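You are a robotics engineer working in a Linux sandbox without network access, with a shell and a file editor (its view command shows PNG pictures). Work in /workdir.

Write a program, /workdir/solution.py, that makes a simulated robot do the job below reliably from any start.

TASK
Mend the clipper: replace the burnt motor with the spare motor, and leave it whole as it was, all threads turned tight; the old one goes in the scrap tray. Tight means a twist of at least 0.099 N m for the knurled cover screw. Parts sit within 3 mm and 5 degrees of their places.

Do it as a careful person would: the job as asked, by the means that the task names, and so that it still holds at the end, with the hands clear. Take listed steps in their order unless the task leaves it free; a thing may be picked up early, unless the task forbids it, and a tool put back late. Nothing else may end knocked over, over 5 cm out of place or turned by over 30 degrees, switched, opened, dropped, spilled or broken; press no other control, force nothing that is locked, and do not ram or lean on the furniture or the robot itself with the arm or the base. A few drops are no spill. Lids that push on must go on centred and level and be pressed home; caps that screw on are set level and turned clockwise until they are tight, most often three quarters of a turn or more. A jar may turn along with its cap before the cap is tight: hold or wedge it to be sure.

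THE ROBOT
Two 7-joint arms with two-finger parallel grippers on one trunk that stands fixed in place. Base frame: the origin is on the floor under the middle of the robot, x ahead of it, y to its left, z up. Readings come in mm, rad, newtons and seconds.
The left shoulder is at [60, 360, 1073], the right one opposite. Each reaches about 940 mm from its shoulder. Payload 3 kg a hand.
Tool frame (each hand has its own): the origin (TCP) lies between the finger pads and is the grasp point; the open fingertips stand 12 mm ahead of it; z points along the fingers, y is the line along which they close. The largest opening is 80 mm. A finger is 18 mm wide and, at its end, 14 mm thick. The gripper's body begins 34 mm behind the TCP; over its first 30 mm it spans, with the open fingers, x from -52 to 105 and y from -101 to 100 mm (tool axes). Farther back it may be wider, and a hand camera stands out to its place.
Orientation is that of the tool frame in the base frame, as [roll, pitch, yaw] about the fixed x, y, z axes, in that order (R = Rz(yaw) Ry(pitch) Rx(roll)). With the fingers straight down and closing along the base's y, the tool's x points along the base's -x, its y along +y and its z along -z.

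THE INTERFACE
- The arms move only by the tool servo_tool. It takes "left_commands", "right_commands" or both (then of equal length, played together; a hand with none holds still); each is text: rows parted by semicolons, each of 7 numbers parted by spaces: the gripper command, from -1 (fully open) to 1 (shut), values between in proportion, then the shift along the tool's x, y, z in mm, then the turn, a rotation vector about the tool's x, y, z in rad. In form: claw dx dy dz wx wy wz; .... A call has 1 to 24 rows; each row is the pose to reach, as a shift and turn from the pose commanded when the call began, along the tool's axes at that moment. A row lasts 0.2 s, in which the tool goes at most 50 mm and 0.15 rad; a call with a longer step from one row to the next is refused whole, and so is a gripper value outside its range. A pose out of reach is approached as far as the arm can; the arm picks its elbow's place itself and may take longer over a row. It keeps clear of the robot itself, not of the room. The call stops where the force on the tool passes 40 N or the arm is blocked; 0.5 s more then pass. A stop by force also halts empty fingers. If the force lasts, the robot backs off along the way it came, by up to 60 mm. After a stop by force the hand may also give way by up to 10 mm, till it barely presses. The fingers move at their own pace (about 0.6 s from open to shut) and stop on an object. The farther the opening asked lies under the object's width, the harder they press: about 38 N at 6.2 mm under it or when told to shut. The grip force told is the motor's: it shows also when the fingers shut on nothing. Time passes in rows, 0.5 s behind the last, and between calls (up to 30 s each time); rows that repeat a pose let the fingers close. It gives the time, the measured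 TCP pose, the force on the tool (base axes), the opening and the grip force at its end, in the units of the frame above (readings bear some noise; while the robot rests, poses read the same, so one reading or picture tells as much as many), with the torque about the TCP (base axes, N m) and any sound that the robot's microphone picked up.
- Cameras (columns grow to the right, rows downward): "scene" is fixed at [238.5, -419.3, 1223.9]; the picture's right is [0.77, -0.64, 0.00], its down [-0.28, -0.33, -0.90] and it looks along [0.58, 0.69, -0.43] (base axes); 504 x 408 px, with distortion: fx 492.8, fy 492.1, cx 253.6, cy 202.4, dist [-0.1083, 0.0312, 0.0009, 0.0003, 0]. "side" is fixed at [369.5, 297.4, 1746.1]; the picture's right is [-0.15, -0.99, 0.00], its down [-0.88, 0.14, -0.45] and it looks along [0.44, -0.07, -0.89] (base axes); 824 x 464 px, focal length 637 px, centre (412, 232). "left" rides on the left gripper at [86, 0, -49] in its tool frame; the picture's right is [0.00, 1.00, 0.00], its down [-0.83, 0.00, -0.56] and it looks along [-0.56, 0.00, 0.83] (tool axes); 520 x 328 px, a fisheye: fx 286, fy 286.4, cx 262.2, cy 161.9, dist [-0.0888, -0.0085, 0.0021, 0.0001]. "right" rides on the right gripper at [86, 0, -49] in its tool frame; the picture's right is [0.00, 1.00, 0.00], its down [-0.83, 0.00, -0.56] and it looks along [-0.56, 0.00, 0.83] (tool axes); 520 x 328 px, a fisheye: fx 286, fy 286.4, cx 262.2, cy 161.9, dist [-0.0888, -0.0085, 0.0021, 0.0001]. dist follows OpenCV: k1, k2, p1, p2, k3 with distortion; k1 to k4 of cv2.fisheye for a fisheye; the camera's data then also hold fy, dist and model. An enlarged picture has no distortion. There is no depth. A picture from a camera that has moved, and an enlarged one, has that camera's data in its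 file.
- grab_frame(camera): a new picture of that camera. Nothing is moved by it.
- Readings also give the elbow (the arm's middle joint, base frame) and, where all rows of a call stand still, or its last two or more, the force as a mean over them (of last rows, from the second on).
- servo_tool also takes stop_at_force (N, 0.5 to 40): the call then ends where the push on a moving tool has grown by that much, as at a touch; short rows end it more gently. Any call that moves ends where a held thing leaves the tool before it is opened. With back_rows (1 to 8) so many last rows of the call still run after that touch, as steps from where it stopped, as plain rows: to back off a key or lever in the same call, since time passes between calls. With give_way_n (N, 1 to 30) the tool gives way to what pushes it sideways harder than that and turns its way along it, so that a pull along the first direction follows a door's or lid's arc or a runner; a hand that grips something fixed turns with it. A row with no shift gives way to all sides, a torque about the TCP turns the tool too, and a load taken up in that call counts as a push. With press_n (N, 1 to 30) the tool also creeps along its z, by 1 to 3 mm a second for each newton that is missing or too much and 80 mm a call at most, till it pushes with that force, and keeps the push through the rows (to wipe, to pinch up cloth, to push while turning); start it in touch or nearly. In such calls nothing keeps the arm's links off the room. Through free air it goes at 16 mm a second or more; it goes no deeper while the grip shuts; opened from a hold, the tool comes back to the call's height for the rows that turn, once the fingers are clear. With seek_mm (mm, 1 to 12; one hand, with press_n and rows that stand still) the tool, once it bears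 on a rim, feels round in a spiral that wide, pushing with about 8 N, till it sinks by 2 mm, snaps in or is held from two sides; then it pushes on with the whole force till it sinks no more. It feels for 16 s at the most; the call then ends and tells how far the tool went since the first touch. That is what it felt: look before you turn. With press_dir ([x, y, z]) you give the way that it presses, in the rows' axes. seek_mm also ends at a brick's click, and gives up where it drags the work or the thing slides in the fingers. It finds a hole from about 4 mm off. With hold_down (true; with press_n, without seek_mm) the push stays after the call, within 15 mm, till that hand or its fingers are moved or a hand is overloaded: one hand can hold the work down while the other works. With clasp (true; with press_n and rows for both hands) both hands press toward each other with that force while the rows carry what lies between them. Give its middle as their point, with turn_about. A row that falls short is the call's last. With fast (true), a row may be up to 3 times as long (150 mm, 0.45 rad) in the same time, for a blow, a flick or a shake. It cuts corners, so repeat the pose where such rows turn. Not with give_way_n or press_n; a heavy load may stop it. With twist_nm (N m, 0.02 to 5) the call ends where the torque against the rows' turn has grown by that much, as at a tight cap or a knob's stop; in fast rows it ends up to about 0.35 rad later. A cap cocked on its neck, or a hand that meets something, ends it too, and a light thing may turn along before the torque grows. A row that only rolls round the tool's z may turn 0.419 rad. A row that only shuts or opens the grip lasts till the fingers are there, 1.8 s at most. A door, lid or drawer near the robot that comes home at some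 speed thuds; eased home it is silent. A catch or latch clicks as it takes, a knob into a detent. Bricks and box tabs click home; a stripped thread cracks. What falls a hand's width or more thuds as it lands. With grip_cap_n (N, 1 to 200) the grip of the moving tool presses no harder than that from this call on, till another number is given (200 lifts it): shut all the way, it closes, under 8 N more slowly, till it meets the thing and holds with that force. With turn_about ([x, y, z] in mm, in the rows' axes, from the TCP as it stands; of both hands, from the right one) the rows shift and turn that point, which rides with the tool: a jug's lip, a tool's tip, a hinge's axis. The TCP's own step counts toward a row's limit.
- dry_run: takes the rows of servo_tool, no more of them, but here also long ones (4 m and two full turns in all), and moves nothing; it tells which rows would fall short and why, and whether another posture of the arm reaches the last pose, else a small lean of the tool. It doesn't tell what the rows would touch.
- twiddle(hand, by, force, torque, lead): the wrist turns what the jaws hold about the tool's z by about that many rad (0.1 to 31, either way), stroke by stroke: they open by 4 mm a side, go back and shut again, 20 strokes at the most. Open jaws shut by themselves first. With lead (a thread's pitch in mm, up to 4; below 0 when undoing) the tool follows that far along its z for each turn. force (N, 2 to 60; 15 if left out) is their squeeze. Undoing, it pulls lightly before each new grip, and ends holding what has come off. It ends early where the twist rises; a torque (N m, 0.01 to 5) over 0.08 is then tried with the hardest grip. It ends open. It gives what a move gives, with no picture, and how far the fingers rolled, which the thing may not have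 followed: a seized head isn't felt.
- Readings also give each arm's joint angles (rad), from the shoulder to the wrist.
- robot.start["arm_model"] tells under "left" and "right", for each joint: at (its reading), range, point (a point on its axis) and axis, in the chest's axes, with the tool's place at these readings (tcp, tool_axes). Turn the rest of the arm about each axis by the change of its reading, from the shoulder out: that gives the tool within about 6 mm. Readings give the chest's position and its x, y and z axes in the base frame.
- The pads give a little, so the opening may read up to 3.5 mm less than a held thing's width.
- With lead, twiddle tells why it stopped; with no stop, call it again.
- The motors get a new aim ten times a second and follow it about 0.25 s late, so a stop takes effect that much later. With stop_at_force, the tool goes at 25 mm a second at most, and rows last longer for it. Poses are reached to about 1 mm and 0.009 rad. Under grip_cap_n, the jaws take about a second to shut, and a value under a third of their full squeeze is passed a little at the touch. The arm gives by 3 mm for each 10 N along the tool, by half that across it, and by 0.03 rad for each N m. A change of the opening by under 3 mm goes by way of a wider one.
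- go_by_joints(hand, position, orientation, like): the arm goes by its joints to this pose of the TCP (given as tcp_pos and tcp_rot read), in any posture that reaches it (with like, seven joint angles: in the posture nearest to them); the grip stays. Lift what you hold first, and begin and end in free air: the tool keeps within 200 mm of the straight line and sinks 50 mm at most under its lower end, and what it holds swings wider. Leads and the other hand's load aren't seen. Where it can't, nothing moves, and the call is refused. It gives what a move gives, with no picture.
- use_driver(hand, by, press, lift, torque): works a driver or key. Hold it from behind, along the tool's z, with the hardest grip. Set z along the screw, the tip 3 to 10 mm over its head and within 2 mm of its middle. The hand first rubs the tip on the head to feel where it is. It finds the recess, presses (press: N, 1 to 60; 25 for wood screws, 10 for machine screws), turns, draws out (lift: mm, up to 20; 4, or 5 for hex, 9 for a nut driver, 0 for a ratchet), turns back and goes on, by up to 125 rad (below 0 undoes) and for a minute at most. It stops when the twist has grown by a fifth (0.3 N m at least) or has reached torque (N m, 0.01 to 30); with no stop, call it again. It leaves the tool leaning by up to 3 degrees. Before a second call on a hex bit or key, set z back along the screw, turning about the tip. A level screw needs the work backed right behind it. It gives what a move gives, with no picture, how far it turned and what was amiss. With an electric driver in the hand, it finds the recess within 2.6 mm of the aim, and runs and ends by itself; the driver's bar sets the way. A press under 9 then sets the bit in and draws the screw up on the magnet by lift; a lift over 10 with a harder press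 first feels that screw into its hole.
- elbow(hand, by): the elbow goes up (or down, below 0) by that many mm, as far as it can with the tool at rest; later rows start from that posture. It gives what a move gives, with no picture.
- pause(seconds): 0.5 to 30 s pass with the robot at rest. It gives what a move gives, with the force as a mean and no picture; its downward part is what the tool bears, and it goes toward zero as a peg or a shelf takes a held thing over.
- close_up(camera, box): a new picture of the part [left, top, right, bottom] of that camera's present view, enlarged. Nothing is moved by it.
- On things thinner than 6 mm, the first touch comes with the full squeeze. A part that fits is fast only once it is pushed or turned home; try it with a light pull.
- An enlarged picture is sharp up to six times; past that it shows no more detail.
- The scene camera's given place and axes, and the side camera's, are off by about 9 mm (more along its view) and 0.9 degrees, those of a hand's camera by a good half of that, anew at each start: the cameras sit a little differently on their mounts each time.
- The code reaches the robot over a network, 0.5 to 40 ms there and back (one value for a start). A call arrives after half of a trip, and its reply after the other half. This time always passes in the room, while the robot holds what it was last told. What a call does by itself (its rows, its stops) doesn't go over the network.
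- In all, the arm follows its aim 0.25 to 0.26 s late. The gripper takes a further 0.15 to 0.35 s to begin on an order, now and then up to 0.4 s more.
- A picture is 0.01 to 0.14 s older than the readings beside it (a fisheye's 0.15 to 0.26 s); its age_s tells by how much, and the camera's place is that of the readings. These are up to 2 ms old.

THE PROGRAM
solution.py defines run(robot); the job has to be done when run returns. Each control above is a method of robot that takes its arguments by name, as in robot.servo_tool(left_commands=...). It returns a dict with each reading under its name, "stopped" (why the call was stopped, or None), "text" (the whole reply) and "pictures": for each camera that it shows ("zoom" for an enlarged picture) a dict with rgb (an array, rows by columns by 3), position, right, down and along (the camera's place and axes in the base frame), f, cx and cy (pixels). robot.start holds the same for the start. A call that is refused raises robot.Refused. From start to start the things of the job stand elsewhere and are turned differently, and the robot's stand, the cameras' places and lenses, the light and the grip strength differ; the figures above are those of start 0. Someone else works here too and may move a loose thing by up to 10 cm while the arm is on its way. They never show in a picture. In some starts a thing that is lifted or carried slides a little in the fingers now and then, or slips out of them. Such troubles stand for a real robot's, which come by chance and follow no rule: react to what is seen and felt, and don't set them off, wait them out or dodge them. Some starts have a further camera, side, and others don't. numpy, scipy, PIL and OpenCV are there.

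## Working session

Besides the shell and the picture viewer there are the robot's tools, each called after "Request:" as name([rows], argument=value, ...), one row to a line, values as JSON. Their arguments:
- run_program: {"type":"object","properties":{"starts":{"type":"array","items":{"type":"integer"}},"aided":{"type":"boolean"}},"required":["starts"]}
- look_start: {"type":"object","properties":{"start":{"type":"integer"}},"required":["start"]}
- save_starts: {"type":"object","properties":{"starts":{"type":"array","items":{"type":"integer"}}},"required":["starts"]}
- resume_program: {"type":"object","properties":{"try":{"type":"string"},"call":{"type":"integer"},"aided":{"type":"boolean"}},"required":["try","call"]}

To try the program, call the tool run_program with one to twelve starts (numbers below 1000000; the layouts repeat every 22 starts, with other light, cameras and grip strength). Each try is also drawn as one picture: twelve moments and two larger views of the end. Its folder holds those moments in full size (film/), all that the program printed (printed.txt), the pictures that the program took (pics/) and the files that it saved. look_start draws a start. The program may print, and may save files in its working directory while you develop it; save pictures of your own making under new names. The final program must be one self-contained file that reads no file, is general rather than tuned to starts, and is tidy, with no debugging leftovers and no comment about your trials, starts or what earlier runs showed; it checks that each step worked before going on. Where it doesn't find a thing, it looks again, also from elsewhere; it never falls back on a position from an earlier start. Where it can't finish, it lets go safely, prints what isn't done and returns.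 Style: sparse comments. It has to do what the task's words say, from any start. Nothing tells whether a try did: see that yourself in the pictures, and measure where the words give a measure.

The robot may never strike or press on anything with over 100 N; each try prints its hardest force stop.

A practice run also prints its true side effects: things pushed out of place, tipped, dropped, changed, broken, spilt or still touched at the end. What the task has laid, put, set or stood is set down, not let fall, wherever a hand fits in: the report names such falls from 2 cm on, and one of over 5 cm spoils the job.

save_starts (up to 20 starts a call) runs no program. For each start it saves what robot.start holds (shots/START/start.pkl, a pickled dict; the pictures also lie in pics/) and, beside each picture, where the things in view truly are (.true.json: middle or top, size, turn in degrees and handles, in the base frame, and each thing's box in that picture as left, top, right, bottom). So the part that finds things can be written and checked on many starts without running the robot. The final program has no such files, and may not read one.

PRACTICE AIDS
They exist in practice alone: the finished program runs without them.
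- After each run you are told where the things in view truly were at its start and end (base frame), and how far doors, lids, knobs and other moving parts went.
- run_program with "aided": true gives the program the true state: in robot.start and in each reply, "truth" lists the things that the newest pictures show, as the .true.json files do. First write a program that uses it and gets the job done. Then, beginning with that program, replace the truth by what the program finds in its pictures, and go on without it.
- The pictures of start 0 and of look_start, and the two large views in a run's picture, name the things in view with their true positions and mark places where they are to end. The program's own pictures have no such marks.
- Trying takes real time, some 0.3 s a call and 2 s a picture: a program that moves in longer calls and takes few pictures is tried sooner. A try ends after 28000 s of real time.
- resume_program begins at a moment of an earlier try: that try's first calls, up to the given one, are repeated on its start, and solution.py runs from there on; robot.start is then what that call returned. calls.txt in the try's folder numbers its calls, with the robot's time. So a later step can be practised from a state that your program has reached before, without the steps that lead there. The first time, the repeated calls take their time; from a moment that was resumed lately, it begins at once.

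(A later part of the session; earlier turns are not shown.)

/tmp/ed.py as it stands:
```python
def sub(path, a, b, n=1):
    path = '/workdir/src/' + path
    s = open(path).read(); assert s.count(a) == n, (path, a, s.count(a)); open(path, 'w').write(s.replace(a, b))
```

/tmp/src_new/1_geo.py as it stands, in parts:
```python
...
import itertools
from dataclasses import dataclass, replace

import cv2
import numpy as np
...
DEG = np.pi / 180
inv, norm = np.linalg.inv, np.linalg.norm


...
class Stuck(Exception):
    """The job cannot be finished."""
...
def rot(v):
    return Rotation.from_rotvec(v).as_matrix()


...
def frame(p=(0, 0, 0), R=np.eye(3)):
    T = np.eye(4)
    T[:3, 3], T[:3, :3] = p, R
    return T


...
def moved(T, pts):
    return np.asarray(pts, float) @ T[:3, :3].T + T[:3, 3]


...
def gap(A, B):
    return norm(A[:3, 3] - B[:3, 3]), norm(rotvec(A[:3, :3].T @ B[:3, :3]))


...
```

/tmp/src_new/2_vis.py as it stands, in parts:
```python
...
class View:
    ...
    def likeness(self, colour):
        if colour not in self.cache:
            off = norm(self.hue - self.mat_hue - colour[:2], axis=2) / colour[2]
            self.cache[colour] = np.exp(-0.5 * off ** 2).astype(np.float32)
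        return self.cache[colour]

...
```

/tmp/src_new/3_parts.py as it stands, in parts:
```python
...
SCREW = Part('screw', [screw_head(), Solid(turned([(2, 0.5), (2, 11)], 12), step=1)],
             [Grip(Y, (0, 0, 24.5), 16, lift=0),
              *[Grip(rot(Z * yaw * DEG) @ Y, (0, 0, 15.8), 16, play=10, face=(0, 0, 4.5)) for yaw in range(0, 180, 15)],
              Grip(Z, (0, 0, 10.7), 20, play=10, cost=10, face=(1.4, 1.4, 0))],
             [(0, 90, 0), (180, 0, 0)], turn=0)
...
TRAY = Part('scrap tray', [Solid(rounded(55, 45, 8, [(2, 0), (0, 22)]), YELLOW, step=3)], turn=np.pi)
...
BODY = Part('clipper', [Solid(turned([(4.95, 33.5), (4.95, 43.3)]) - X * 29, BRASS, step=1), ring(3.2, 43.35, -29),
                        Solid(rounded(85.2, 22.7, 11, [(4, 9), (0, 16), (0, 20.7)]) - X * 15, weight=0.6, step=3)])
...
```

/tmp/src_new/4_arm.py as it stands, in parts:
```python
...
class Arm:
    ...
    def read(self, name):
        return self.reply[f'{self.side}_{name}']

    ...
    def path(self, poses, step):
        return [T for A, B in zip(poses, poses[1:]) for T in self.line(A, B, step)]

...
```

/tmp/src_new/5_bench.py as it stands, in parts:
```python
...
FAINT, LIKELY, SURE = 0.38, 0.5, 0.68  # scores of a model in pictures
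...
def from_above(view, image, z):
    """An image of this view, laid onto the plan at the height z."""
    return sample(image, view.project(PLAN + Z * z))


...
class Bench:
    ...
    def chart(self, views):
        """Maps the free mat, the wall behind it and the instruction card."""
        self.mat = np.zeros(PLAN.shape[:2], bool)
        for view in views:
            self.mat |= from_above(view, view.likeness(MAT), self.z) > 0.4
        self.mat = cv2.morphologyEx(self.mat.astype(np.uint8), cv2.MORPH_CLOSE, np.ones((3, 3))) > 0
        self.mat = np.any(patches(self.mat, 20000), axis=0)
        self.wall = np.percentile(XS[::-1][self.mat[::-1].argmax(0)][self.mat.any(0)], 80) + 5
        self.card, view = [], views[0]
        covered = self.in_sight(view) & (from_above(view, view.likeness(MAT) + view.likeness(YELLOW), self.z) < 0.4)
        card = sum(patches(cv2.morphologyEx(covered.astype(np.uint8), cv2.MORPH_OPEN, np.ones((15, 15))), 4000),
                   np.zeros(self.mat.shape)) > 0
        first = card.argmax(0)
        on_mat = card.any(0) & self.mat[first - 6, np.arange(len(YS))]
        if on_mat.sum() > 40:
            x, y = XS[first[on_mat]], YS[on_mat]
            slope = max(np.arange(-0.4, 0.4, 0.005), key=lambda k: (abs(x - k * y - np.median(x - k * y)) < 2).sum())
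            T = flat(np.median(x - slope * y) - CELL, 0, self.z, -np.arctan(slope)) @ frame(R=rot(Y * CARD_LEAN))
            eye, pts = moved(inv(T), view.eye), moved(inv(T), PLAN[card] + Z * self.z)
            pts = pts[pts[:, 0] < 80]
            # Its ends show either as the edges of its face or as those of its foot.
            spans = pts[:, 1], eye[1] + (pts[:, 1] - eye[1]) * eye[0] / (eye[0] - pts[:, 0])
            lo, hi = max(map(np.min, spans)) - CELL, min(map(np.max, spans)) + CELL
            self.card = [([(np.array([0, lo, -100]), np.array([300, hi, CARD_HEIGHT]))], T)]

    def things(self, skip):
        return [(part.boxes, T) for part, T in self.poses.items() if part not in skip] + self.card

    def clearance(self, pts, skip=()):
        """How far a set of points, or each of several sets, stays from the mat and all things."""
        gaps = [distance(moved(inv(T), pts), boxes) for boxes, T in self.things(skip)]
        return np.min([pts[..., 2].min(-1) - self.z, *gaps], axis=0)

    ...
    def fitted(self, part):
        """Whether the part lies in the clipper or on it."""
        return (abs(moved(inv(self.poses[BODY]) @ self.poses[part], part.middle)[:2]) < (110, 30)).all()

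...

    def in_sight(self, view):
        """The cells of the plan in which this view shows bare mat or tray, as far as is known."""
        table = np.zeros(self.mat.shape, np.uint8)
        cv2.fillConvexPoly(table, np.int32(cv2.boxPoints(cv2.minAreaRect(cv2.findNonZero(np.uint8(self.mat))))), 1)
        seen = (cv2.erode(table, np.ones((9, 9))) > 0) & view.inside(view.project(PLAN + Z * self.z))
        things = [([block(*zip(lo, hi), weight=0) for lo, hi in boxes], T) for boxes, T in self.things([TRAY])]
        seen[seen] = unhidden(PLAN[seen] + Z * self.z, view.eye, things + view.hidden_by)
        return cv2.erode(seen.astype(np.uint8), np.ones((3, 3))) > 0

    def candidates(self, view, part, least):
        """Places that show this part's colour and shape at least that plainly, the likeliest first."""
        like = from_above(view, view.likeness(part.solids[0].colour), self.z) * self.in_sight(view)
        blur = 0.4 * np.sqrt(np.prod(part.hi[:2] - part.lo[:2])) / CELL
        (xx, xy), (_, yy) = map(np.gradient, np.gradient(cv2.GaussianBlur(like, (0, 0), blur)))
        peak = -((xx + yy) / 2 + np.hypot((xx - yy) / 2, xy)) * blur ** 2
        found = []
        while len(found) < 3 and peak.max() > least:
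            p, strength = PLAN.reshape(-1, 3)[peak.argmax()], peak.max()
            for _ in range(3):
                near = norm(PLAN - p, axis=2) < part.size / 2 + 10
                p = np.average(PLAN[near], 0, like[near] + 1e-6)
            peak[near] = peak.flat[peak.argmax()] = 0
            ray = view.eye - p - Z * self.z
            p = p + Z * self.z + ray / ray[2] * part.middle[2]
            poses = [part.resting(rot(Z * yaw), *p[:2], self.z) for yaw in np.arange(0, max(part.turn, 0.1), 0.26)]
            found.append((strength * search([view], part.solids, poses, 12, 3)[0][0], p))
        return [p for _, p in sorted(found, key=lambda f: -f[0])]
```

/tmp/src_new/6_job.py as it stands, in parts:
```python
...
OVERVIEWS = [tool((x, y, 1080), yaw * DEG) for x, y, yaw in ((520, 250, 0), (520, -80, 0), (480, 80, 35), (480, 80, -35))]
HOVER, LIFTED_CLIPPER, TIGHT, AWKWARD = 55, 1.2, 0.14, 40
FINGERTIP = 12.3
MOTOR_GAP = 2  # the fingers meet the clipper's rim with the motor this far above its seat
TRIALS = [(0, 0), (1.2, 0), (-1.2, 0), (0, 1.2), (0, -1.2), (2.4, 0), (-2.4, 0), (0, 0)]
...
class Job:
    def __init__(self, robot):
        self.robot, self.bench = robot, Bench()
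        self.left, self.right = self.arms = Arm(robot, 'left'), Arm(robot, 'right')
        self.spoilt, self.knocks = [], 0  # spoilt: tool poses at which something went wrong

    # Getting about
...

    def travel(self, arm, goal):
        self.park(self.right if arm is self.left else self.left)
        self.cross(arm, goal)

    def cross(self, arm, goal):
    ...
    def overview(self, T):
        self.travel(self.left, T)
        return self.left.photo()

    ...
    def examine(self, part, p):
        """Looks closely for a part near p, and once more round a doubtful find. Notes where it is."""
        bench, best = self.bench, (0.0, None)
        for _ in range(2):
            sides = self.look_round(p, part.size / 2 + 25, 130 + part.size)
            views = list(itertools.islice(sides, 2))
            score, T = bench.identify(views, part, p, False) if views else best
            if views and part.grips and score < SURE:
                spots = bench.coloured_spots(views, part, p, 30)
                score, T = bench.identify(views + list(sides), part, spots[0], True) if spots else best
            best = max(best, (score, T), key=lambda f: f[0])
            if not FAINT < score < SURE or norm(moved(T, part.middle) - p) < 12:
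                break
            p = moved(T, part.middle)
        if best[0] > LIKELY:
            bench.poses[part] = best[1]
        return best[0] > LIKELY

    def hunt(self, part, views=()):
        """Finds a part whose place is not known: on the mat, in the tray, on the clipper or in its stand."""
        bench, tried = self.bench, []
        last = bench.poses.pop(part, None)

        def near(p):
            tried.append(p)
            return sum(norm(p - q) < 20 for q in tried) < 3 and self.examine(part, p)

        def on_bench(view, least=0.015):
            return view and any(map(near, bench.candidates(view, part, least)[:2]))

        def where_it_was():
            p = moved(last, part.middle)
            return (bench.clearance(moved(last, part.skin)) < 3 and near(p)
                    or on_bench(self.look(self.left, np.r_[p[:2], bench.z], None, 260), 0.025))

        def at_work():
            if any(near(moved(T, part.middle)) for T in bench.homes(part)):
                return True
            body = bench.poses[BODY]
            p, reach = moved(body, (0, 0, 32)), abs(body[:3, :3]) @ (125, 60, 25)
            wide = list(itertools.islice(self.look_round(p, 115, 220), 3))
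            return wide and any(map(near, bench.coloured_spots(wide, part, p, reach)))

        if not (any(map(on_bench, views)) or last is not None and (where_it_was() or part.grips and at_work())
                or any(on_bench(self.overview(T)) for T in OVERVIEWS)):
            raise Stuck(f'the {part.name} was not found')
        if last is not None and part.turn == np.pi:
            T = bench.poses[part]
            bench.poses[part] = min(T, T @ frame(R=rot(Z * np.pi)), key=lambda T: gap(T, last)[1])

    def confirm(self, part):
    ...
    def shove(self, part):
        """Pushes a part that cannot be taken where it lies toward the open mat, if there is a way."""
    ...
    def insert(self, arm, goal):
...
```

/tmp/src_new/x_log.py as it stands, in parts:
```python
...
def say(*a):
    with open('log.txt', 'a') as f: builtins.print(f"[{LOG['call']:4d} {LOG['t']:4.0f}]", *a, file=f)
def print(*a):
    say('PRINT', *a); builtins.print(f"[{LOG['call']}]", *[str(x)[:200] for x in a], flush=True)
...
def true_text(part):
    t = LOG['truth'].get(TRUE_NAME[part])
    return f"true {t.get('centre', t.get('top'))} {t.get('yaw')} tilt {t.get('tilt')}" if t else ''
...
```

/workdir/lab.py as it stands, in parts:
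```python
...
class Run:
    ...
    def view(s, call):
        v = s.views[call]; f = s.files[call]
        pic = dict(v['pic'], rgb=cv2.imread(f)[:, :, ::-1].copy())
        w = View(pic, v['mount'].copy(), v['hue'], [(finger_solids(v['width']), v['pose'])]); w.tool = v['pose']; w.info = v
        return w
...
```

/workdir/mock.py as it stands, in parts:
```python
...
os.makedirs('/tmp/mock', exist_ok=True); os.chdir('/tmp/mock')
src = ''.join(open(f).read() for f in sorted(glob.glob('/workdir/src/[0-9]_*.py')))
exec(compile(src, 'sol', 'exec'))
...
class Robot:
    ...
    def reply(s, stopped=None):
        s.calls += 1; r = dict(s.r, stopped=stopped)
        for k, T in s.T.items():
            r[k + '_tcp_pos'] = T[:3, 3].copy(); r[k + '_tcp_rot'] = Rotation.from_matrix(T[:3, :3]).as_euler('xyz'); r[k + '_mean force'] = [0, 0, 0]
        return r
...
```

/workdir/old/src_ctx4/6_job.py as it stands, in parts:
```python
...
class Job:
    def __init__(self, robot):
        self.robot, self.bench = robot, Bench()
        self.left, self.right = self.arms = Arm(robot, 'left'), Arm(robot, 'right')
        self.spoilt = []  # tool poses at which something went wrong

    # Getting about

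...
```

View /workdir/v/a.png

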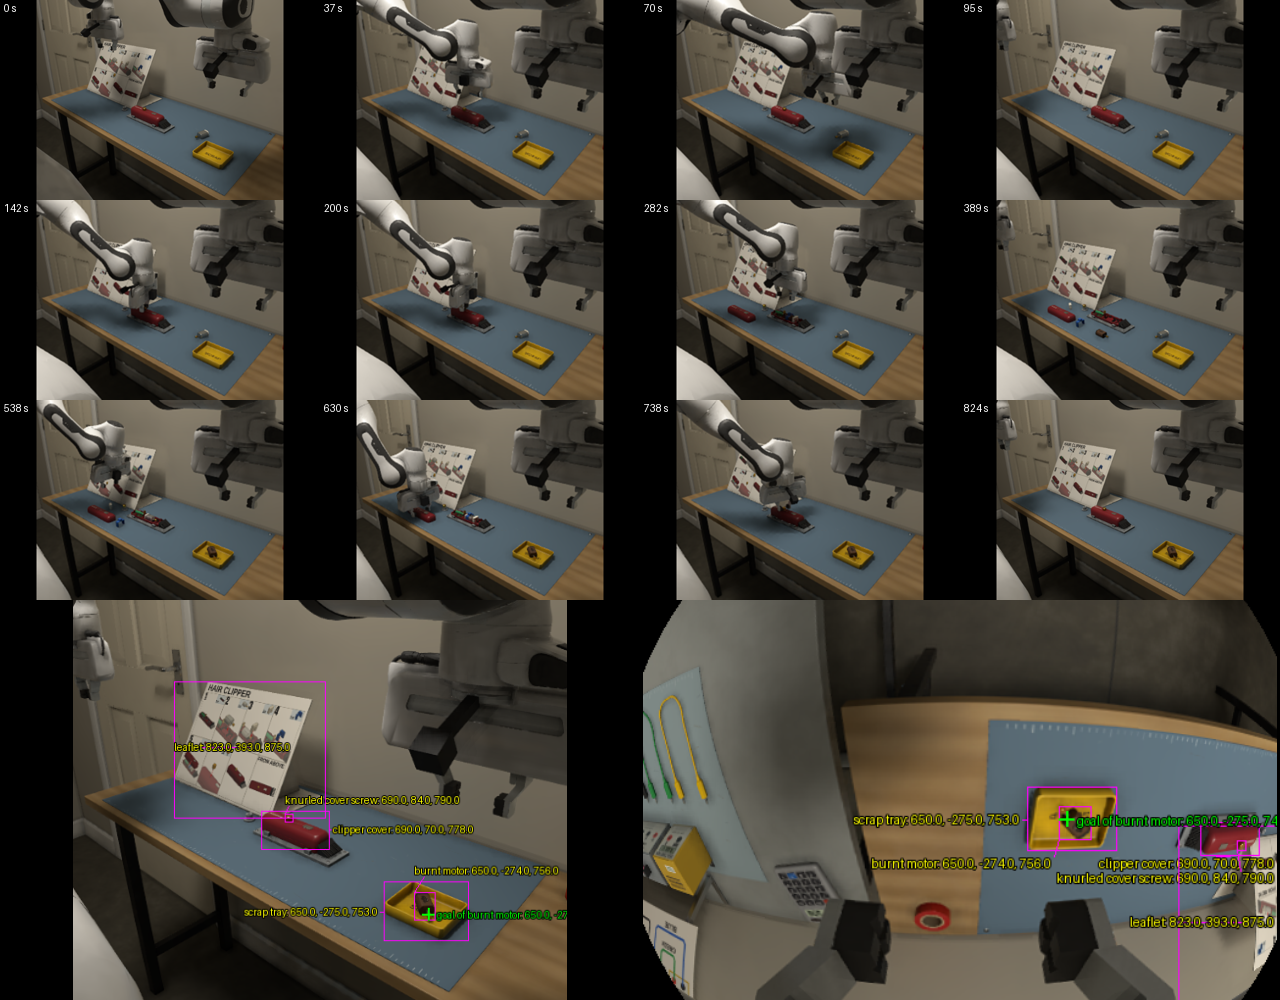

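```bash
cd /workdir && grep -n "DROP screw" runs/034_start90/log.txt; awk '/DROP screw/{n++} n==2' runs/034_start90/log.txt | cut -c1-175 | head -50; grep -c STUCK /tmp/mc/*; grep -c shove /tmp/mc/*; wc -l /tmp/mc/*
```

```text
28:[ 117  243] DROP screw [-34.23  -0.74  65.39]
164:[ 437  826] DROP screw [-76.13   1.98  81.27]
[ 437  826] DROP screw [-76.13   1.98  81.27]
[ 440  830] hunt screw
[ 449  844]    see identify screw 0.38 at [ 693.   -176.52  749.86] yaw 32.8 tilt 90.0 true [749.0, 238.0, 750.0] 116.0 tilt 90 (4.4s) pic 449
[ 449  844]    spots [ 673.15 -171.18  758.71] [ 676.15 -201.18  758.71] [ 706.15 -165.18  746.71] true [749.0, 238.0, 750.0] 116.0 tilt 90 [446, 449]
[ 456  861]    see identify screw 0.32 at [ 696.62 -171.53  753.86] yaw -51.3 tilt 90.0 true [749.0, 238.0, 750.0] 116.0 tilt 90 (7.2s) pic 456
[ 456  861]    see tumbled screw 0.38 at [ 693.38 -166.37  740.8 ] yaw 129.9 tilt 105.8 true [749.0, 238.0, 750.0] 116.0 tilt 90 (7.8s) pic 456
[ 462  892]    see identify screw 0.35 at [ 693.95 -168.28  753.86] yaw -58.5 tilt 90.0 true [749.0, 238.0, 750.0] 116.0 tilt 90 (4.3s) pic 462
[ 462  892]    spots [ 671.21 -173.67  755.71] [ 659.21 -158.67  779.71] [ 671.21 -143.67  752.71] true [749.0, 238.0, 750.0] 116.0 tilt 90 [459, 462]
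[ 469  909]    see identify screw 0.35 at [ 693.09 -175.19  753.86] yaw 34.0 tilt 90.0 true [749.0, 238.0, 750.0] 116.0 tilt 90 (7.3s) pic 469
[ 469  909]    see tumbled screw 0.45 at [ 691.5  -177.33  740.75] yaw -96.7 tilt 110.8 true [749.0, 238.0, 750.0] 116.0 tilt 90 (8.9s) pic 469
[ 475  941]    see identify screw 0.16 at [672.36 110.39 752.21] yaw 0.2 tilt 0.0 true [749.0, 238.0, 750.0] 116.0 tilt 90 (1.0s) pic 475
[ 475  941]    spots [693.86 136.14 796.71] [717.86 103.14 766.71] [690.86 103.14 799.71] true [749.0, 238.0, 750.0] 116.0 tilt 90 [472, 475]
[ 482  956]    see identify screw 0.15 at [674.9  115.46 752.21] yaw -0.4 tilt 0.0 true [749.0, 238.0, 750.0] 116.0 tilt 90 (1.6s) pic 482
[ 482  956]    see tumbled screw 0.00 at [686.66 134.94 780.51] yaw -27.1 tilt 72.8 true [749.0, 238.0, 750.0] 116.0 tilt 90 (6.0s) pic 482
[ 488  978]    see identify screw 0.15 at [678.27 142.97 790.71] yaw -90.2 tilt 0.0 true [749.0, 238.0, 750.0] 116.0 tilt 90 (1.0s) pic 488
[ 488  978]    spots [693.86 133.14 795.01] [717.86 103.14 771.01] [693.86 103.14 795.01] true [749.0, 238.0, 750.0] 116.0 tilt 90 [485, 488]
[ 495  992]    see identify screw 0.15 at [688.18 129.46 790.71] yaw -88.5 tilt 0.0 true [749.0, 238.0, 750.0] 116.0 tilt 90 (1.9s) pic 495
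[ 495  992]    see tumbled screw 0.00 at [695.66 134.94 781.81] yaw -21.6 tilt 105.9 true [749.0, 238.0, 750.0] 116.0 tilt 90 (8.0s) pic 495
[ 501 1017]    see identify screw 0.33 at [697.32 280.17 752.21] yaw 0.9 tilt 0.0 true [749.0, 238.0, 750.0] 116.0 tilt 90 (2.3s) pic 501
[ 501 1017]    spots [727.13 259.23 767.71] [727.13 307.23 779.71] [700.13 292.23 785.71] true [749.0, 238.0, 750.0] 116.0 tilt 90 [498, 501]
[ 508 1034]    see identify screw 0.16 at [707.72 275.1  749.86] yaw 131.1 tilt 90.0 true [749.0, 238.0, 750.0] 116.0 tilt 90 (7.9s) pic 508
[ 508 1034]    see tumbled screw 0.16 at [731.92 265.38 739.99] yaw 36.2 tilt 101.6 true [749.0, 238.0, 750.0] 116.0 tilt 90 (10.6s) pic 508
[ 517 1072]    spots [743.66 227.67 764.01] [737.66 227.67 794.01] [707.66 206.67 797.01] true [749.0, 238.0, 750.0] 116.0 tilt 90 [511, 514, 517]
[ 524 1085]    see identify screw 0.40 at [745.14 235.82 752.21] yaw -114.7 tilt 180.0 true [749.0, 238.0, 750.0] 116.0 tilt 90 (4.4s) pic 524
[ 524 1085]    spots [740.66 233.67 761.01] [719.66 236.67 791.01] [713.66 212.67 755.01] true [749.0, 238.0, 750.0] 116.0 tilt 90 [521, 524]
[ 531 1103]    see identify screw 0.44 at [749.09 238.29 749.86] yaw -154.5 tilt 90.0 true [749.0, 238.0, 750.0] 116.0 tilt 90 (7.6s) pic 531
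[ 531 1103]    see tumbled screw 0.36 at [744.57 235.32 746.8 ] yaw -127.6 tilt 15.2 true [749.0, 238.0, 750.0] 116.0 tilt 90 (8.8s) pic 531
[ 537 1135]    see identify screw 0.46 at [749.28 238.03 749.86] yaw -153.9 tilt 90.0 true [749.0, 238.0, 750.0] 116.0 tilt 90 (4.6s) pic 537
[ 537 1135]    spots [749.09 232.29 749.86] [731.09 238.29 776.86] [719.09 265.29 764.86] true [749.0, 238.0, 750.0] 116.0 tilt 90 [534, 537]
[ 544 1153]    see identify screw 0.44 at [749.22 238.14 749.86] yaw -154.0 tilt 90.0 true [749.0, 238.0, 750.0] 116.0 tilt 90 (7.3s) pic 544
[ 544 1153]    see tumbled screw 0.35 at [747.69 236.18 744.02] yaw -171.0 tilt 25.2 true [749.0, 238.0, 750.0] 116.0 tilt 90 (7.7s) pic 544
[ 550 1182]    see identify screw 0.38 at [741.7  237.11 752.21] yaw 0.4 tilt 0.0 true [749.0, 238.0, 750.0] 116.0 tilt 90 (4.3s) pic 550
[ 550 1182]    spots [740.66 233.67 764.01] [707.66 233.67 812.01] [737.66 254.67 821.01] true [749.0, 238.0, 750.0] 116.0 tilt 90 [547, 550]
[ 557 1201]    see identify screw 0.41 at [749.33 238.27 749.86] yaw -154.8 tilt 90.0 true [749.0, 238.0, 750.0] 116.0 tilt 90 (8.3s) pic 557
[ 557 1201]    see tumbled screw 0.39 at [745.9  234.75 744.9 ] yaw -6.3 tilt 17.3 true [749.0, 238.0, 750.0] 116.0 tilt 90 (8.9s) pic 557
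[ 563 1232]    see identify screw 0.45 at [749.07 238.05 749.86] yaw -154.1 tilt 90.0 true [749.0, 238.0, 750.0] 116.0 tilt 90 (3.9s) pic 563
[ 563 1232]    spots [746.33 232.27 752.86] [728.33 238.27 776.86] [719.33 265.27 761.86] true [749.0, 238.0, 750.0] 116.0 tilt 90 [560, 563]
[ 570 1249]    see identify screw 0.40 at [748.97 238.4  749.86] yaw -153.6 tilt 90.0 true [749.0, 238.0, 750.0] 116.0 tilt 90 (8.1s) pic 570
[ 570 1249]    see tumbled screw 0.34 at [746.68 235.1  746.86] yaw 152.0 tilt 32.5 true [749.0, 238.0, 750.0] 116.0 tilt 90 (8.8s) pic 570
[ 576 1281]    see identify screw 0.21 at [715.45 207.78 749.86] yaw 89.8 tilt 90.0 true [749.0, 238.0, 750.0] 116.0 tilt 90 (3.5s) pic 576
[ 576 1281]    spots [707.66 227.67 806.01] [734.66 233.67 767.01] [695.66 188.67 797.01] true [749.0, 238.0, 750.0] 116.0 tilt 90 [573, 576]
[ 583 1298]    see identify screw 0.21 at [715.47 210.69 752.21] yaw -132.5 tilt 180.0 true [749.0, 238.0, 750.0] 116.0 tilt 90 (7.6s) pic 583
[ 583 1298]    see tumbled screw 0.19 at [712.85 225.91 796.39] yaw -162.8 tilt 42.2 true [749.0, 238.0, 750.0] 116.0 tilt 90 (9.6s) pic 583
[ 592 1337]    see identify screw 0.37 at [ 638.82 -196.01  753.86] yaw -85.5 tilt 90.0 true [749.0, 238.0, 750.0] 116.0 tilt 90 (4.2s) pic 592
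[ 592 1337]    spots [ 652.52 -187.71  752.71] [ 613.52 -184.71  779.71] [ 628.52 -208.71  755.71] true [749.0, 238.0, 750.0] 116.0 tilt 90 [589, 592]
[ 599 1355]    see identify screw 0.44 at [ 641.55 -185.42  753.86] yaw -71.2 tilt 90.0 true [749.0, 238.0, 750.0] 116.0 tilt 90 (7.0s) pic 599
[ 599 1355]    see tumbled screw 0.55 at [ 627.98 -170.28  758.31] yaw 72.0 tilt 112.1 true [749.0, 238.0, 750.0] 116.0 tilt 90 (8.8s) pic 599
[ 605 1386]    see identify screw 0.42 at [ 628.67 -167.51  753.86] yaw -80.4 tilt 90.0 true [749.0, 238.0, 750.0] 116.0 tilt 90 (2.0s) pic 605
[ 605 1386]    spots [ 654.98 -173.28  770.31] [ 621.98 -167.28  770.31] [ 597.98 -182.28  755.31] true [749.0, 238.0, 750.0] 116.0 tilt 90 [602, 605]
[ 612 1402]    see identify screw 0.27 at [ 634.95 -182.07  749.86] yaw 103.2 tilt 90.0 true [749.0, 238.0, 750.0] 116.0 tilt 90 (5.4s) pic 612
/tmp/mc/new_clamp.txt:2
/tmp/mc/new_screw.txt:6
/tmp/mc/new_spare_motor.txt:0
/tmp/mc/new_yoke.txt:1
/tmp/mc/old_clamp.txt:3
/tmp/mc/old_screw.txt:7
/tmp/mc/old_spare_motor.txt:0
/tmp/mc/old_yoke.txt:2
/tmp/mc/new_clamp.txt:4
/tmp/mc/new_screw.txt:4
/tmp/mc/new_spare_motor.txt:0
/tmp/mc/new_yoke.txt:2
/tmp/mc/old_clamp.txt:7
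/tmp/mc/old_screw.txt:3
/tmp/mc/old_spare_motor.txt:0
/tmp/mc/old_yoke.txt:2
   40 /tmp/mc/new_clamp.txt
   40 /tmp/mc/new_screw.txt
   40 /tmp/mc/new_spare_motor.txt
   40 /tmp/mc/new_yoke.txt
   40 /tmp/mc/old_clamp.txt
   40 /tmp/mc/old_screw.txt
   40 /tmp/mc/old_spare_motor.txt
   40 /tmp/mc/old_yoke.txt
  320 total
```

```bash
cd /workdir && cat > /tmp/e1.py <<'E'
import sys; sys.path.insert(0,'/tmp')
from ed import sub
sub('6_job.py', '''and once more round a doubtful find. Notes where it is."""''', '''and once more round a doubtful find. Returns (score, pose)."""''')
sub('6_job.py', '''        if best[0] > LIKELY:
            bench.poses[part] = best[1]
        return best[0] > LIKELY
''', '''        return best
''')
sub('6_job.py', '''        bench, tried = self.bench, []
        last = bench.poses.pop(part, None)

        def near(p):
            tried.append(p)
            return sum(norm(p - q) < 20 for q in tried) < 3 and self.examine(part, p)
''', '''        bench, tried, finds = self.bench, [], [(FAINT, None)]
        last = bench.poses.pop(part, None)

        def near(p):
            tried.append(p)
            if sum(norm(p - q) < 20 for q in tried) < 3:
                finds.append(self.examine(part, p))
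            return finds[-1][0] > LIKELY
''')
sub('6_job.py', '''        if not (any(map(on_bench, views)) or last is not None and (where_it_was() or part.grips and at_work())
                or any(on_bench(self.overview(T)) for T in OVERVIEWS)):
            raise Stuck(f'the {part.name} was not found')
        if last is not None and part.turn == np.pi:
            T = bench.poses[part]
            bench.poses[part] = min(T, T @ frame(R=rot(Z * np.pi)), key=lambda T: gap(T, last)[1])
''', '''        if not (any(map(on_bench, views)) or last is not None and (where_it_was() or part.grips and at_work())):
            any(on_bench(self.overview(T)) for T in OVERVIEWS)
        T = max(finds, key=score_of)[1]
        if T is None:
            raise Stuck(f'the {part.name} was not found')
        if last is not None and part.turn == np.pi:
            T = min(T, T @ frame(R=rot(Z * np.pi)), key=lambda T: gap(T, last)[1])
        bench.poses[part] = T
''')
sub('5_bench.py', '''    def in_sight(self, view):
        """The cells of the plan in which this view shows bare mat or tray, as far as is known."""''',
'''    def in_sight(self, view, skip):
        """The cells of the plan in which this view shows bare mat or a skipped thing, as far as is known."""''')
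sub('5_bench.py', "for boxes, T in self.things([TRAY])]", "for boxes, T in self.things(skip)]")
sub('5_bench.py', "covered = self.in_sight(view) &", "covered = self.in_sight(view, [TRAY]) &")
sub('5_bench.py', '''        like = from_above(view, view.likeness(part.solids[0].colour), self.z) * self.in_sight(view)
''', '''        skip = [] if part is SCREW else [TRAY]  # the tray's yellow passes for brass
        like = from_above(view, view.likeness(part.solids[0].colour), self.z) * self.in_sight(view, skip)
''')
E
python3 /tmp/e1.py
grep -n "key=lambda f" src/[0-9]*.py | cut -c1-150
```

```text
src/2_vis.py:194:    return sorted(found, key=lambda f: -f[0])
src/5_bench.py:41:    return max(found, key=lambda f: f[0])
src/5_bench.py:97:    rough.sort(key=lambda f: -f[0])
src/5_bench.py:279:        return [p for _, p in sorted(found, key=lambda f: -f[0])]
src/6_job.py:40:    return sorted(found + narrow, key=lambda f: f[0])
src/6_job.py:113:            best = max(best, spot_clipper(views[-1]), key=lambda f: f[0])
src/6_job.py:176:            best = max(best, (score, T), key=lambda f: f[0])
src/6_job.py:254:        return sorted(found, key=lambda f: f[0])
src/6_job.py:270:        return sorted((f for f in found if f[0] < np.inf), key=lambda f: f[0])
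src/6_job.py:372:            _, first, last = max(self.shoves(arm, part), key=lambda f: f[0], default=(0, None, None))
```

```bash
cd /workdir && cat > /tmp/e1.py <<'E'
import sys; sys.path.insert(0,'/tmp')
from ed import sub
import glob
for f in glob.glob('/workdir/src/[0-9]_*.py'):
    s = open(f).read()
    s = s.replace('key=lambda f: f[0]', 'key=rank').replace('key=lambda f: -f[0]', 'key=rank, reverse=True').replace('key=score_of', 'key=rank')
    open(f, 'w').write(s)
sub('1_geo.py', 'from dataclasses import dataclass, replace\n', 'from dataclasses import dataclass, replace\nfrom operator import itemgetter\n')
sub('1_geo.py', 'inv, norm = np.linalg.inv, np.linalg.norm\n', 'inv, norm, rank = np.linalg.inv, np.linalg.norm, itemgetter(0)\n')
sub('6_job.py', "bench, tried, finds = self.bench, [], [(FAINT, None)]", "bench, tried, finds = self.bench, [], [(FAINT if self.doubts < 2 else LIKELY, None)]")
sub('6_job.py', '''        T = max(finds, key=rank)[1]
        if T is None:
            raise Stuck(f'the {part.name} was not found')
''', '''        score, T = max(finds, key=rank)
        if T is None:
            raise Stuck(f'the {part.name} was not found')
        self.doubts += score < LIKELY
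''')
sub('6_job.py', '''        self.spoilt, self.knocks = [], 0  # spoilt: tool poses at which something went wrong
''', '''        self.spoilt = []  # tool poses at which something went wrong
        self.knocks = self.doubts = 0
''')
sub('6_job.py', '''    def travel(self, arm, goal):
''', '''    def travel(self, arm, goal):
        if arm.reply['time_s'] > PATIENCE:
            raise Stuck('there were too many setbacks')
''')
sub('6_job.py', "FINGERTIP = 12.3\n", "FINGERTIP, PATIENCE = 12.3, 7200\n")
E
python3 /tmp/e1.py
cat > src/x_push.py <<'E'


# ---- practice harness: a fallen part near something is also pushed once ----
_fall_put = Job.put
def push_put(self, arm, goal, place):
    part, n = arm.part, len(self.victims)
    try: return _fall_put(self, arm, goal, place)
    except Setback:
        if len(self.victims) < n and part in self.bench.poses and not self.bench.fitted(part) and part is not SCREW or len(self.victims) < n and part in self.bench.poses and len(self.victims) == 0 and not self.bench.fitted(part):
            was = self.bench.poses[part]; B = inv(self.bench.poses[BODY])
            if self.shove(part):
                aim = self.bench.poses[part]; self.hunt(part)
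                say('PUSHED', part.name, moved(B @ was, part.middle), 'aim', moved(B @ aim, part.middle), 'now', moved(B @ self.bench.poses[part], part.middle), true_text(part))
        raise
Job.put = push_put
_run2 = run
def run(robot):
    try:
        t = [t for t in robot.start['truth'] if t['name'] == 'leaflet']; builtins.print(str(t)[:0])
        robot.close_up(camera='scene', box=[60, 80, 280, 300])
    except Exception as e: builtins.print('zoom', e)
    _run2(robot)
E
./build.sh src/[0-9]_*.py src/x_log.py && timeout 550 python3 mock.py 17 2>&1 | tail -3; ./build.sh src/[0-9]_*.py src/x_log.py src/x_fall.py src/x_push.py
```

```text
arc -70 70
The clipper is mended.
calls 237 time 428
```

Request:
run_program(starts=[90,91,92,96,97,101,103,104,89,93,95,98], aided=true)

```text
start 90: the program ran to its end; ended at 1126 s after 630 calls; force stops 0; side effects: none; picture: runs/036_start90/film.png
truly, at the start (base frame, mm): spare motor middle [754.0, -106.0, 752.0], turned 39.0 degrees; clipper cover middle [690.0, 120.0, 778.0], turned -90.0 degrees; knurled cover screw middle [690.0, 134.0, 790.0], turned -90.0 degrees; scrap tray top [637.0, -168.0, 746.0], turned 33.0 degrees; scrap tray middle [637.0, -168.0, 753.0], turned 33.0 degrees; hair clipper body middle [690.0, 105.0, 768.0], turned -90.0 degrees; leaflet middle [821.0, 452.0, 875.0], turned -91.0 degrees
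truly, at the end (base frame, mm): spare motor middle [690.0, 96.0, 764.0], turned -89.0 degrees; clipper cover middle [690.0, 120.0, 778.0], turned -90.0 degrees; knurled cover screw middle [690.0, 134.0, 790.0], turned -157.0 degrees; burnt motor middle [636.0, -168.0, 756.0], turned -87.0 degrees; scrap tray top [637.0, -168.0, 746.0], turned 33.0 degrees; leaflet middle [821.0, 452.0, 875.0], turned -91.0 degrees; scrap tray middle [637.0, -168.0, 753.0], turned 33.0 degrees

[161] screw: it slipped from the fingers
[270] yoke: it slipped from the fingers
[456] screw: it slipped from the fingers
[479] screw: it has to be taken again
[501] screw: it has to be taken again
[629] The clipper is mended.

start 91: the program ran to its end; ended at 1560 s after 842 calls; force stops 0; side effects: none; picture: runs/036_start91/film.png
truly, at the start (base frame, mm): spare motor middle [770.0, -101.0, 752.0], turned 162.0 degrees; clipper cover middle [740.0, 70.0, 778.0], turned -90.0 degrees; knurled cover screw middle [740.0, 84.0, 790.0], turned -90.0 degrees; scrap tray top [787.0, -212.0, 746.0], turned -173.0 degrees; hair clipper body middle [740.0, 55.0, 768.0], turned -90.0 degrees; leaflet middle [884.0, 420.0, 875.0], turned -88.0 degrees; scrap tray middle [787.0, -212.0, 753.0], turned -173.0 degrees
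truly, at the end (base frame, mm): spare motor middle [770.0, -101.0, 752.0], turned 162.0 degrees; clipper cover middle [740.0, 70.0, 778.0], turned -90.0 degrees; knurled cover screw middle [635.0, -5.0, 750.0], turned 90.0 degrees; scrap tray top [787.0, -212.0, 746.0], turned -173.0 degrees

[311] screw: it slipped from the fingers
[335] screw: it has to be taken again
[357] screw: it has to be taken again
[378] screw: it has to be taken again
[400] screw: it has to be taken again
[424] screw: it has to be taken again
[445] screw: it has to be taken again
[467] screw: it has to be taken again
[489] screw: it has to be taken again
[510] screw: it has to be taken again
[531] screw: it has to be taken again
[554] screw: it has to be taken again
[576] screw: it has to be taken again
[599] screw: it has to be taken again
[621] screw: it has to be taken again
[643] screw: it has to be taken again
[664] screw: it has to be taken again
[687] screw: it has to be taken again
[708] screw: it has to be taken again
[730] screw: it has to be taken again
[751] screw: it has to be taken again
[772] screw: it has to be taken again
[795] screw: it has to be taken again
[817] screw: it has to be taken again
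[840] screw: it has to be taken again
[840] put the screw in its stand: the screw could not be put in its place
[841] Not done: put the screw in its stand; take off the cover; look into the clipper; take out the clamp; take out the yoke; put the burnt motor in the scrap tray; fit the spare motor, the yoke and the cla

start 92: the program ran to its end; ended at 1113 s after 638 calls; force stops 0; side effects: none; picture: runs/036_start92/film.png
truly, at the start (base frame, mm): spare motor middle [782.0, 45.0, 752.0], turned 5.0 degrees; clipper cover middle [690.0, 120.0, 778.0], turned -90.0 degrees; knurled cover screw middle [690.0, 134.0, 790.0], turned -90.0 degrees; scrap tray top [644.0, -102.0, 746.0], turned -26.0 degrees; leaflet middle [839.0, 401.0, 875.0], turned -89.0 degrees; scrap tray middle [644.0, -102.0, 753.0], turned -26.0 degrees; hair clipper body middle [690.0, 105.0, 768.0], turned -90.0 degrees
truly, at the end (base frame, mm): spare motor middle [691.0, 95.0, 764.0], turned -89.0 degrees; clipper cover middle [690.0, 119.0, 778.0], turned -90.0 degrees; knurled cover screw middle [690.0, 133.0, 790.0], turned -87.0 degrees; burnt motor middle [644.0, -102.0, 756.0], turned -85.0 degrees; scrap tray top [644.0, -102.0, 746.0], turned -26.0 degrees; leaflet middle [839.0, 401.0, 875.0], turned -89.0 degrees

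[137] screw: it slipped from the fingers
[295] spare motor: it was not where it had been
[405] clamp: it slipped from the fingers
[484] screw: it slipped from the fingers
[506] screw: it has to be taken again
[637] The clipper is mended.

start 96: the program ran to its end; ended at 1352 s after 703 calls; force stops 0; side effects: none; picture: runs/036_start96/film.png
truly, at the start (base frame, mm): spare motor middle [847.0, -69.0, 752.0], turned -131.0 degrees; clipper cover middle [790.0, 120.0, 778.0], turned -90.0 degrees; knurled cover screw middle [790.0, 134.0, 790.0], turned -90.0 degrees; scrap tray top [707.0, -67.0, 746.0], turned -85.0 degrees; scrap tray middle [707.0, -67.0, 753.0], turned -85.0 degrees; hair clipper body middle [790.0, 105.0, 768.0], turned -90.0 degrees
truly, at the end (base frame, mm): spare motor middle [790.0, 95.0, 764.0], turned -90.0 degrees; clipper cover middle [790.0, 119.0, 778.0], turned -90.0 degrees; knurled cover screw middle [820.0, 248.0, 750.0], turned -35.0 degrees; burnt motor middle [707.0, -67.0, 756.0], turned -116.0 degrees; scrap tray top [707.0, -67.0, 746.0], turned -85.0 degrees

[182] screw: it slipped from the fingers
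[285] yoke: it slipped from the fingers
[296] yoke: it had to be pushed clear
[305] yoke: it had to be pushed clear
[315] yoke: it had to be pushed clear
[326] yoke: it had to be pushed clear
[347] yoke: it has to be taken again
[374] yoke: it has to be taken again
[458] spare motor: it slipped from the fingers
[483] spare motor: it has to be taken again
[507] spare motor: it has to be taken again
[611] cover: it slipped from the fingers
[674] screw: it slipped from the fingers
[689] screw: the fingers did not close on it as they should
[701] screw: it had to be pushed clear
[701] set the screw in: no way to carry the screw was found
[702] Not done: set the screw in; tighten the screw; see that the burnt motor is in the scrap tray

start 97: the program ran to its end; ended at 1250 s after 720 calls; force stops 0; side effects: none; picture: runs/036_start97/film.png
truly, at the start (base frame, mm): spare motor middle [661.0, 41.0, 752.0], turned -111.0 degrees; clipper cover middle [790.0, 120.0, 778.0], turned -90.0 degrees; knurled cover screw middle [790.0, 134.0, 790.0], turned -90.0 degrees; scrap tray top [750.0, -225.0, 746.0], turned -90.0 degrees; scrap tray middle [750.0, -225.0, 753.0], turned -90.0 degrees
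truly, at the end (base frame, mm): spare motor middle [790.0, 95.0, 764.0], turned -90.0 degrees; clipper cover middle [790.0, 119.0, 778.0], turned -90.0 degrees; knurled cover screw middle [790.0, 133.0, 790.0], turned -65.0 degrees; burnt motor middle [747.0, -226.0, 756.0], turned -135.0 degrees; scrap tray top [750.0, -225.0, 746.0], turned -90.0 degrees

[134] screw: it slipped from the fingers
[253] yoke: it slipped from the fingers
[339] spare motor: it slipped from the fingers
[374] spare motor: it has to be taken again
[401] spare motor: it has to be taken again
[540] screw: it slipped from the fingers
[594] screw: it does not come off the clipper
[719] The clipper is mended.

start 101: the program ran to its end; ended at 268 s after 147 calls; force stops 0; side effects: none; picture: runs/036_start101/film.png
truly, at the start (base frame, mm): spare motor middle [731.0, -176.0, 752.0], turned 165.0 degrees; clipper cover middle [690.0, 70.0, 778.0], turned -90.0 degrees; knurled cover screw middle [690.0, 84.0, 790.0], turned -90.0 degrees; scrap tray top [650.0, -275.0, 746.0], turned -90.0 degrees; leaflet middle [823.0, 393.0, 875.0], turned -91.0 degrees; hair clipper body middle [690.0, 55.0, 768.0], turned -90.0 degrees; scrap tray middle [650.0, -275.0, 753.0], turned -90.0 degrees
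truly, at the end (base frame, mm): spare motor middle [731.0, -176.0, 752.0], turned 165.0 degrees; clipper cover middle [690.0, 69.0, 778.0], turned -90.0 degrees; knurled cover screw middle [696.0, 190.0, 750.0], turned -2.0 degrees; scrap tray top [650.0, -275.0, 746.0], turned -90.0 degrees; scrap tray middle [650.0, -275.0, 753.0], turned -90.0 degrees; leaflet middle [823.0, 393.0, 875.0], turned -91.0 degrees

[145] screw: it slipped from the fingers
[145] put the screw in its stand: no way to carry the screw was found
[146] Not done: put the screw in its stand; take off the cover; look into the clipper; take out the clamp; take out the yoke; put the burnt motor in the scrap tray; fit the spare motor, the yoke and the cla

start 103: the program ran to its end; ended at 1616 s after 851 calls; force stops 0; side effects: none; picture: runs/036_start103/film.png
truly, at the start (base frame, mm): spare motor middle [830.0, 25.0, 752.0], turned -84.0 degrees; clipper cover middle [740.0, 120.0, 778.0], turned -90.0 degrees; knurled cover screw middle [740.0, 134.0, 790.0], turned -90.0 degrees; scrap tray top [743.0, -120.0, 746.0], turned -117.0 degrees; scrap tray middle [743.0, -120.0, 753.0], turned -117.0 degrees; leaflet middle [889.0, 420.0, 875.0], turned -90.0 degrees; hair clipper body middle [740.0, 105.0, 768.0], turned -90.0 degrees
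truly, at the end (base frame, mm): spare motor middle [830.0, 25.0, 752.0], turned -84.0 degrees; clipper cover middle [740.0, 120.0, 778.0], turned -90.0 degrees; knurled cover screw middle [635.0, -5.0, 750.0], turned -90.0 degrees; scrap tray top [743.0, -120.0, 746.0], turned -117.0 degrees

[196] screw: it slipped from the fingers
[218] screw: it slipped from the fingers
[231] screw: the fingers met something on their way down
[382] screw: it slipped from the fingers
[405] screw: it has to be taken again
[428] screw: it has to be taken again
[452] screw: it has to be taken again
[473] screw: it has to be taken again
[496] screw: it has to be taken again
[520] screw: it has to be taken again
[543] screw: it has to be taken again
[567] screw: it has to be taken again
[589] screw: it has to be taken again
[610] screw: it has to be taken again
[632] screw: it has to be taken again
[655] screw: it has to be taken again
[678] screw: it has to be taken again
[700] screw: it has to be taken again
[722] screw: it has to be taken again
[743] screw: it has to be taken again
[765] screw: it has to be taken again
[786] screw: it has to be taken again
[806] screw: it slipped from the fingers
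[827] screw: it has to be taken again
[849] screw: it has to be taken again
[849] put the screw in its stand: the screw could not be put in its place
[850] Not done: put the screw in its stand; take off the cover; look into the clipper; take out the clamp; take out the yoke; put the burnt motor in the scrap tray; fit the spare motor, the yoke and the cla

start 104: the program ran to its end; ended at 1142 s after 710 calls; force stops 0; side effects: none; picture: runs/036_start104/film.png
truly, at the start (base frame, mm): spare motor middle [693.0, 62.0, 752.0], turned -6.0 degrees; clipper cover middle [590.0, 120.0, 778.0], turned -90.0 degrees; knurled cover screw middle [590.0, 134.0, 790.0], turned -90.0 degrees; scrap tray top [550.0, -225.0, 746.0], turned -90.0 degrees; scrap tray middle [550.0, -225.0, 753.0], turned -90.0 degrees; leaflet middle [739.0, 420.0, 875.0], turned -90.0 degrees; hair clipper body middle [590.0, 105.0, 768.0], turned -90.0 degrees
truly, at the end (base frame, mm): spare motor middle [693.0, 62.0, 752.0], turned -6.0 degrees; clipper cover middle [590.0, 120.0, 778.0], turned -90.0 degrees; knurled cover screw middle [485.0, -6.0, 750.0], turned -90.0 degrees; scrap tray top [550.0, -225.0, 746.0], turned -90.0 degrees; leaflet middle [739.0, 420.0, 875.0], turned -90.0 degrees; scrap tray middle [550.0, -225.0, 753.0], turned -90.0 degrees; insulating tape middle [770.0, -420.0, 749.0], turned -90.0 degrees

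[135] screw: it slipped from the fingers
[160] screw: it has to be taken again
[189] screw: it has to be taken again
[214] screw: it has to be taken again
[237] screw: it has to be taken again
[258] screw: it has to be taken again
[279] screw: it has to be taken again
[304] screw: it has to be taken again
[327] screw: it has to be taken again
[350] screw: it has to be taken again
[375] screw: it has to be taken again
[398] screw: it has to be taken again
[421] screw: it has to be taken again
[448] screw: it has to be taken again
[473] screw: it has to be taken again
[494] screw: it has to be taken again
[518] screw: it has to be taken again
[540] screw: it has to be taken again
[563] screw: it has to be taken again
[588] screw: it has to be taken again
[611] screw: it has to be taken again
[634] screw: it has to be taken again
[662] screw: it has to be taken again
[684] screw: it has to be taken again
[708] screw: it has to be taken again
[708] put the screw in its stand: the screw could not be put in its place
[709] Not done: put the screw in its stand; take off the cover; look into the clipper; take out the clamp; take out the yoke; put the burnt motor in the scrap tray; fit the spare motor, the yoke and the cla

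start 89: the program ran to its end; ended at 1130 s after 702 calls; force stops 0; side effects: none; picture: runs/036_start89/film.png
truly, at the start (base frame, mm): spare motor middle [702.0, -48.0, 752.0], turned -44.0 degrees; clipper cover middle [790.0, 170.0, 778.0], turned -90.0 degrees; knurled cover screw middle [790.0, 184.0, 790.0], turned -90.0 degrees; scrap tray top [750.0, -175.0, 746.0], turned -90.0 degrees; scrap tray middle [750.0, -175.0, 753.0], turned -90.0 degrees; hair clipper body middle [790.0, 155.0, 768.0], turned -90.0 degrees
truly, at the end (base frame, mm): spare motor middle [702.0, -48.0, 752.0], turned -44.0 degrees; clipper cover middle [789.0, 168.0, 778.0], turned -90.0 degrees; knurled cover screw middle [697.0, 39.0, 750.0], turned 90.0 degrees; scrap tray top [750.0, -175.0, 746.0], turned -90.0 degrees

[137] screw: it slipped from the fingers
[160] screw: it has to be taken again
[185] screw: it has to be taken again
[208] screw: it has to be taken again
[229] screw: it has to be taken again
[252] screw: it has to be taken again
[275] screw: it has to be taken again
[297] screw: it has to be taken again
[320] screw: it has to be taken again
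[342] screw: it has to be taken again
[364] screw: it has to be taken again
[387] screw: it has to be taken again
[410] screw: it has to be taken again
[435] screw: it has to be taken again
[457] screw: it has to be taken again
[484] screw: it has to be taken again
[509] screw: it has to be taken again
[533] screw: it has to be taken again
[555] screw: it has to be taken again
[576] screw: it has to be taken again
[601] screw: it has to be taken again
[627] screw: it has to be taken again
[651] screw: it has to be taken again
[676] screw: it has to be taken again
[700] screw: it has to be taken again
[700] put the screw in its stand: the screw could not be put in its place
[701] Not done: put the screw in its stand; take off the cover; look into the clipper; take out the clamp; take out the yoke; put the burnt motor in the scrap tray; fit the spare motor, the yoke and the cla

start 93: the program ran to its end; ended at 1061 s after 634 calls; force stops 0; side effects: none; picture: runs/036_start93/film.png
truly, at the start (base frame, mm): spare motor middle [805.0, 10.0, 752.0], turned 121.0 degrees; clipper cover middle [690.0, 120.0, 778.0], turned -90.0 degrees; knurled cover screw middle [690.0, 134.0, 790.0], turned -90.0 degrees; scrap tray top [602.0, -99.0, 746.0], turned -173.0 degrees; scrap tray middle [602.0, -99.0, 753.0], turned -173.0 degrees; leaflet middle [846.0, 457.0, 875.0], turned -90.0 degrees; hair clipper body middle [690.0, 105.0, 768.0], turned -90.0 degrees; insulating tape middle [870.0, -420.0, 749.0], turned -90.0 degrees
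truly, at the end (base frame, mm): spare motor middle [689.0, 96.0, 764.0], turned -90.0 degrees; clipper cover middle [690.0, 120.0, 778.0], turned -90.0 degrees; knurled cover screw middle [690.0, 134.0, 790.0], turned -42.0 degrees; burnt motor middle [600.0, -99.0, 756.0], turned -83.0 degrees; scrap tray top [602.0, -99.0, 746.0], turned -173.0 degrees

[141] screw: it slipped from the fingers
[233] clamp: it slipped from the fingers
[469] screw: it slipped from the fingers
[493] screw: it has to be taken again
[633] The clipper is mended.

start 95: the program ran to its end; ended at 1161 s after 675 calls; force stops 0; side effects: none; picture: runs/036_start95/film.png
truly, at the start (base frame, mm): spare motor middle [671.0, 52.0, 752.0], turned 66.0 degrees; clipper cover middle [790.0, 120.0, 778.0], turned -90.0 degrees; knurled cover screw middle [790.0, 134.0, 790.0], turned -90.0 degrees; scrap tray top [750.0, -225.0, 746.0], turned -90.0 degrees; scrap tray middle [750.0, -225.0, 753.0], turned -90.0 degrees; leaflet middle [908.0, 471.0, 875.0], turned -82.0 degrees
truly, at the end (base frame, mm): spare motor middle [790.0, 95.0, 764.0], turned -89.0 degrees; clipper cover middle [790.0, 120.0, 778.0], turned -90.0 degrees; knurled cover screw middle [790.0, 134.0, 790.0], turned 135.0 degrees; burnt motor middle [749.0, -226.0, 756.0], turned -135.0 degrees; scrap tray top [750.0, -225.0, 746.0], turned -90.0 degrees

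[149] screw: it slipped from the fingers
[313] spare motor: it slipped from the fingers
[416] clamp: it slipped from the fingers
[440] clamp: it has to be taken again
[554] screw: it slipped from the fingers
[569] screw: it had to be pushed clear
[674] The clipper is mended.

start 98: the program ran to its end; ended at 928 s after 520 calls; force stops 0; side effects: none; picture: runs/036_start98/film.png
truly, at the start (base frame, mm): spare motor middle [563.0, 87.0, 752.0], turned -107.0 degrees; clipper cover middle [690.0, 120.0, 778.0], turned -90.0 degrees; knurled cover screw middle [690.0, 134.0, 790.0], turned -90.0 degrees; scrap tray top [650.0, -225.0, 746.0], turned -90.0 degrees; scrap tray middle [650.0, -225.0, 753.0], turned -90.0 degrees; leaflet middle [845.0, 462.0, 875.0], turned -91.0 degrees; hair clipper body middle [690.0, 105.0, 768.0], turned -90.0 degrees
truly, at the end (base frame, mm): spare motor middle [691.0, 94.0, 764.0], turned -90.0 degrees; clipper cover middle [690.0, 118.0, 778.0], turned -90.0 degrees; knurled cover screw middle [690.0, 132.0, 790.0], turned -167.0 degrees; burnt motor middle [651.0, -210.0, 756.0], turned -45.0 degrees; scrap tray top [650.0, -225.0, 746.0], turned -90.0 degrees; scrap tray middle [650.0, -225.0, 753.0], turned -90.0 degrees

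[134] screw: it slipped from the fingers
[339] clamp: it slipped from the fingers
[434] screw: it slipped from the fingers
[519] The clipper is mended.
```

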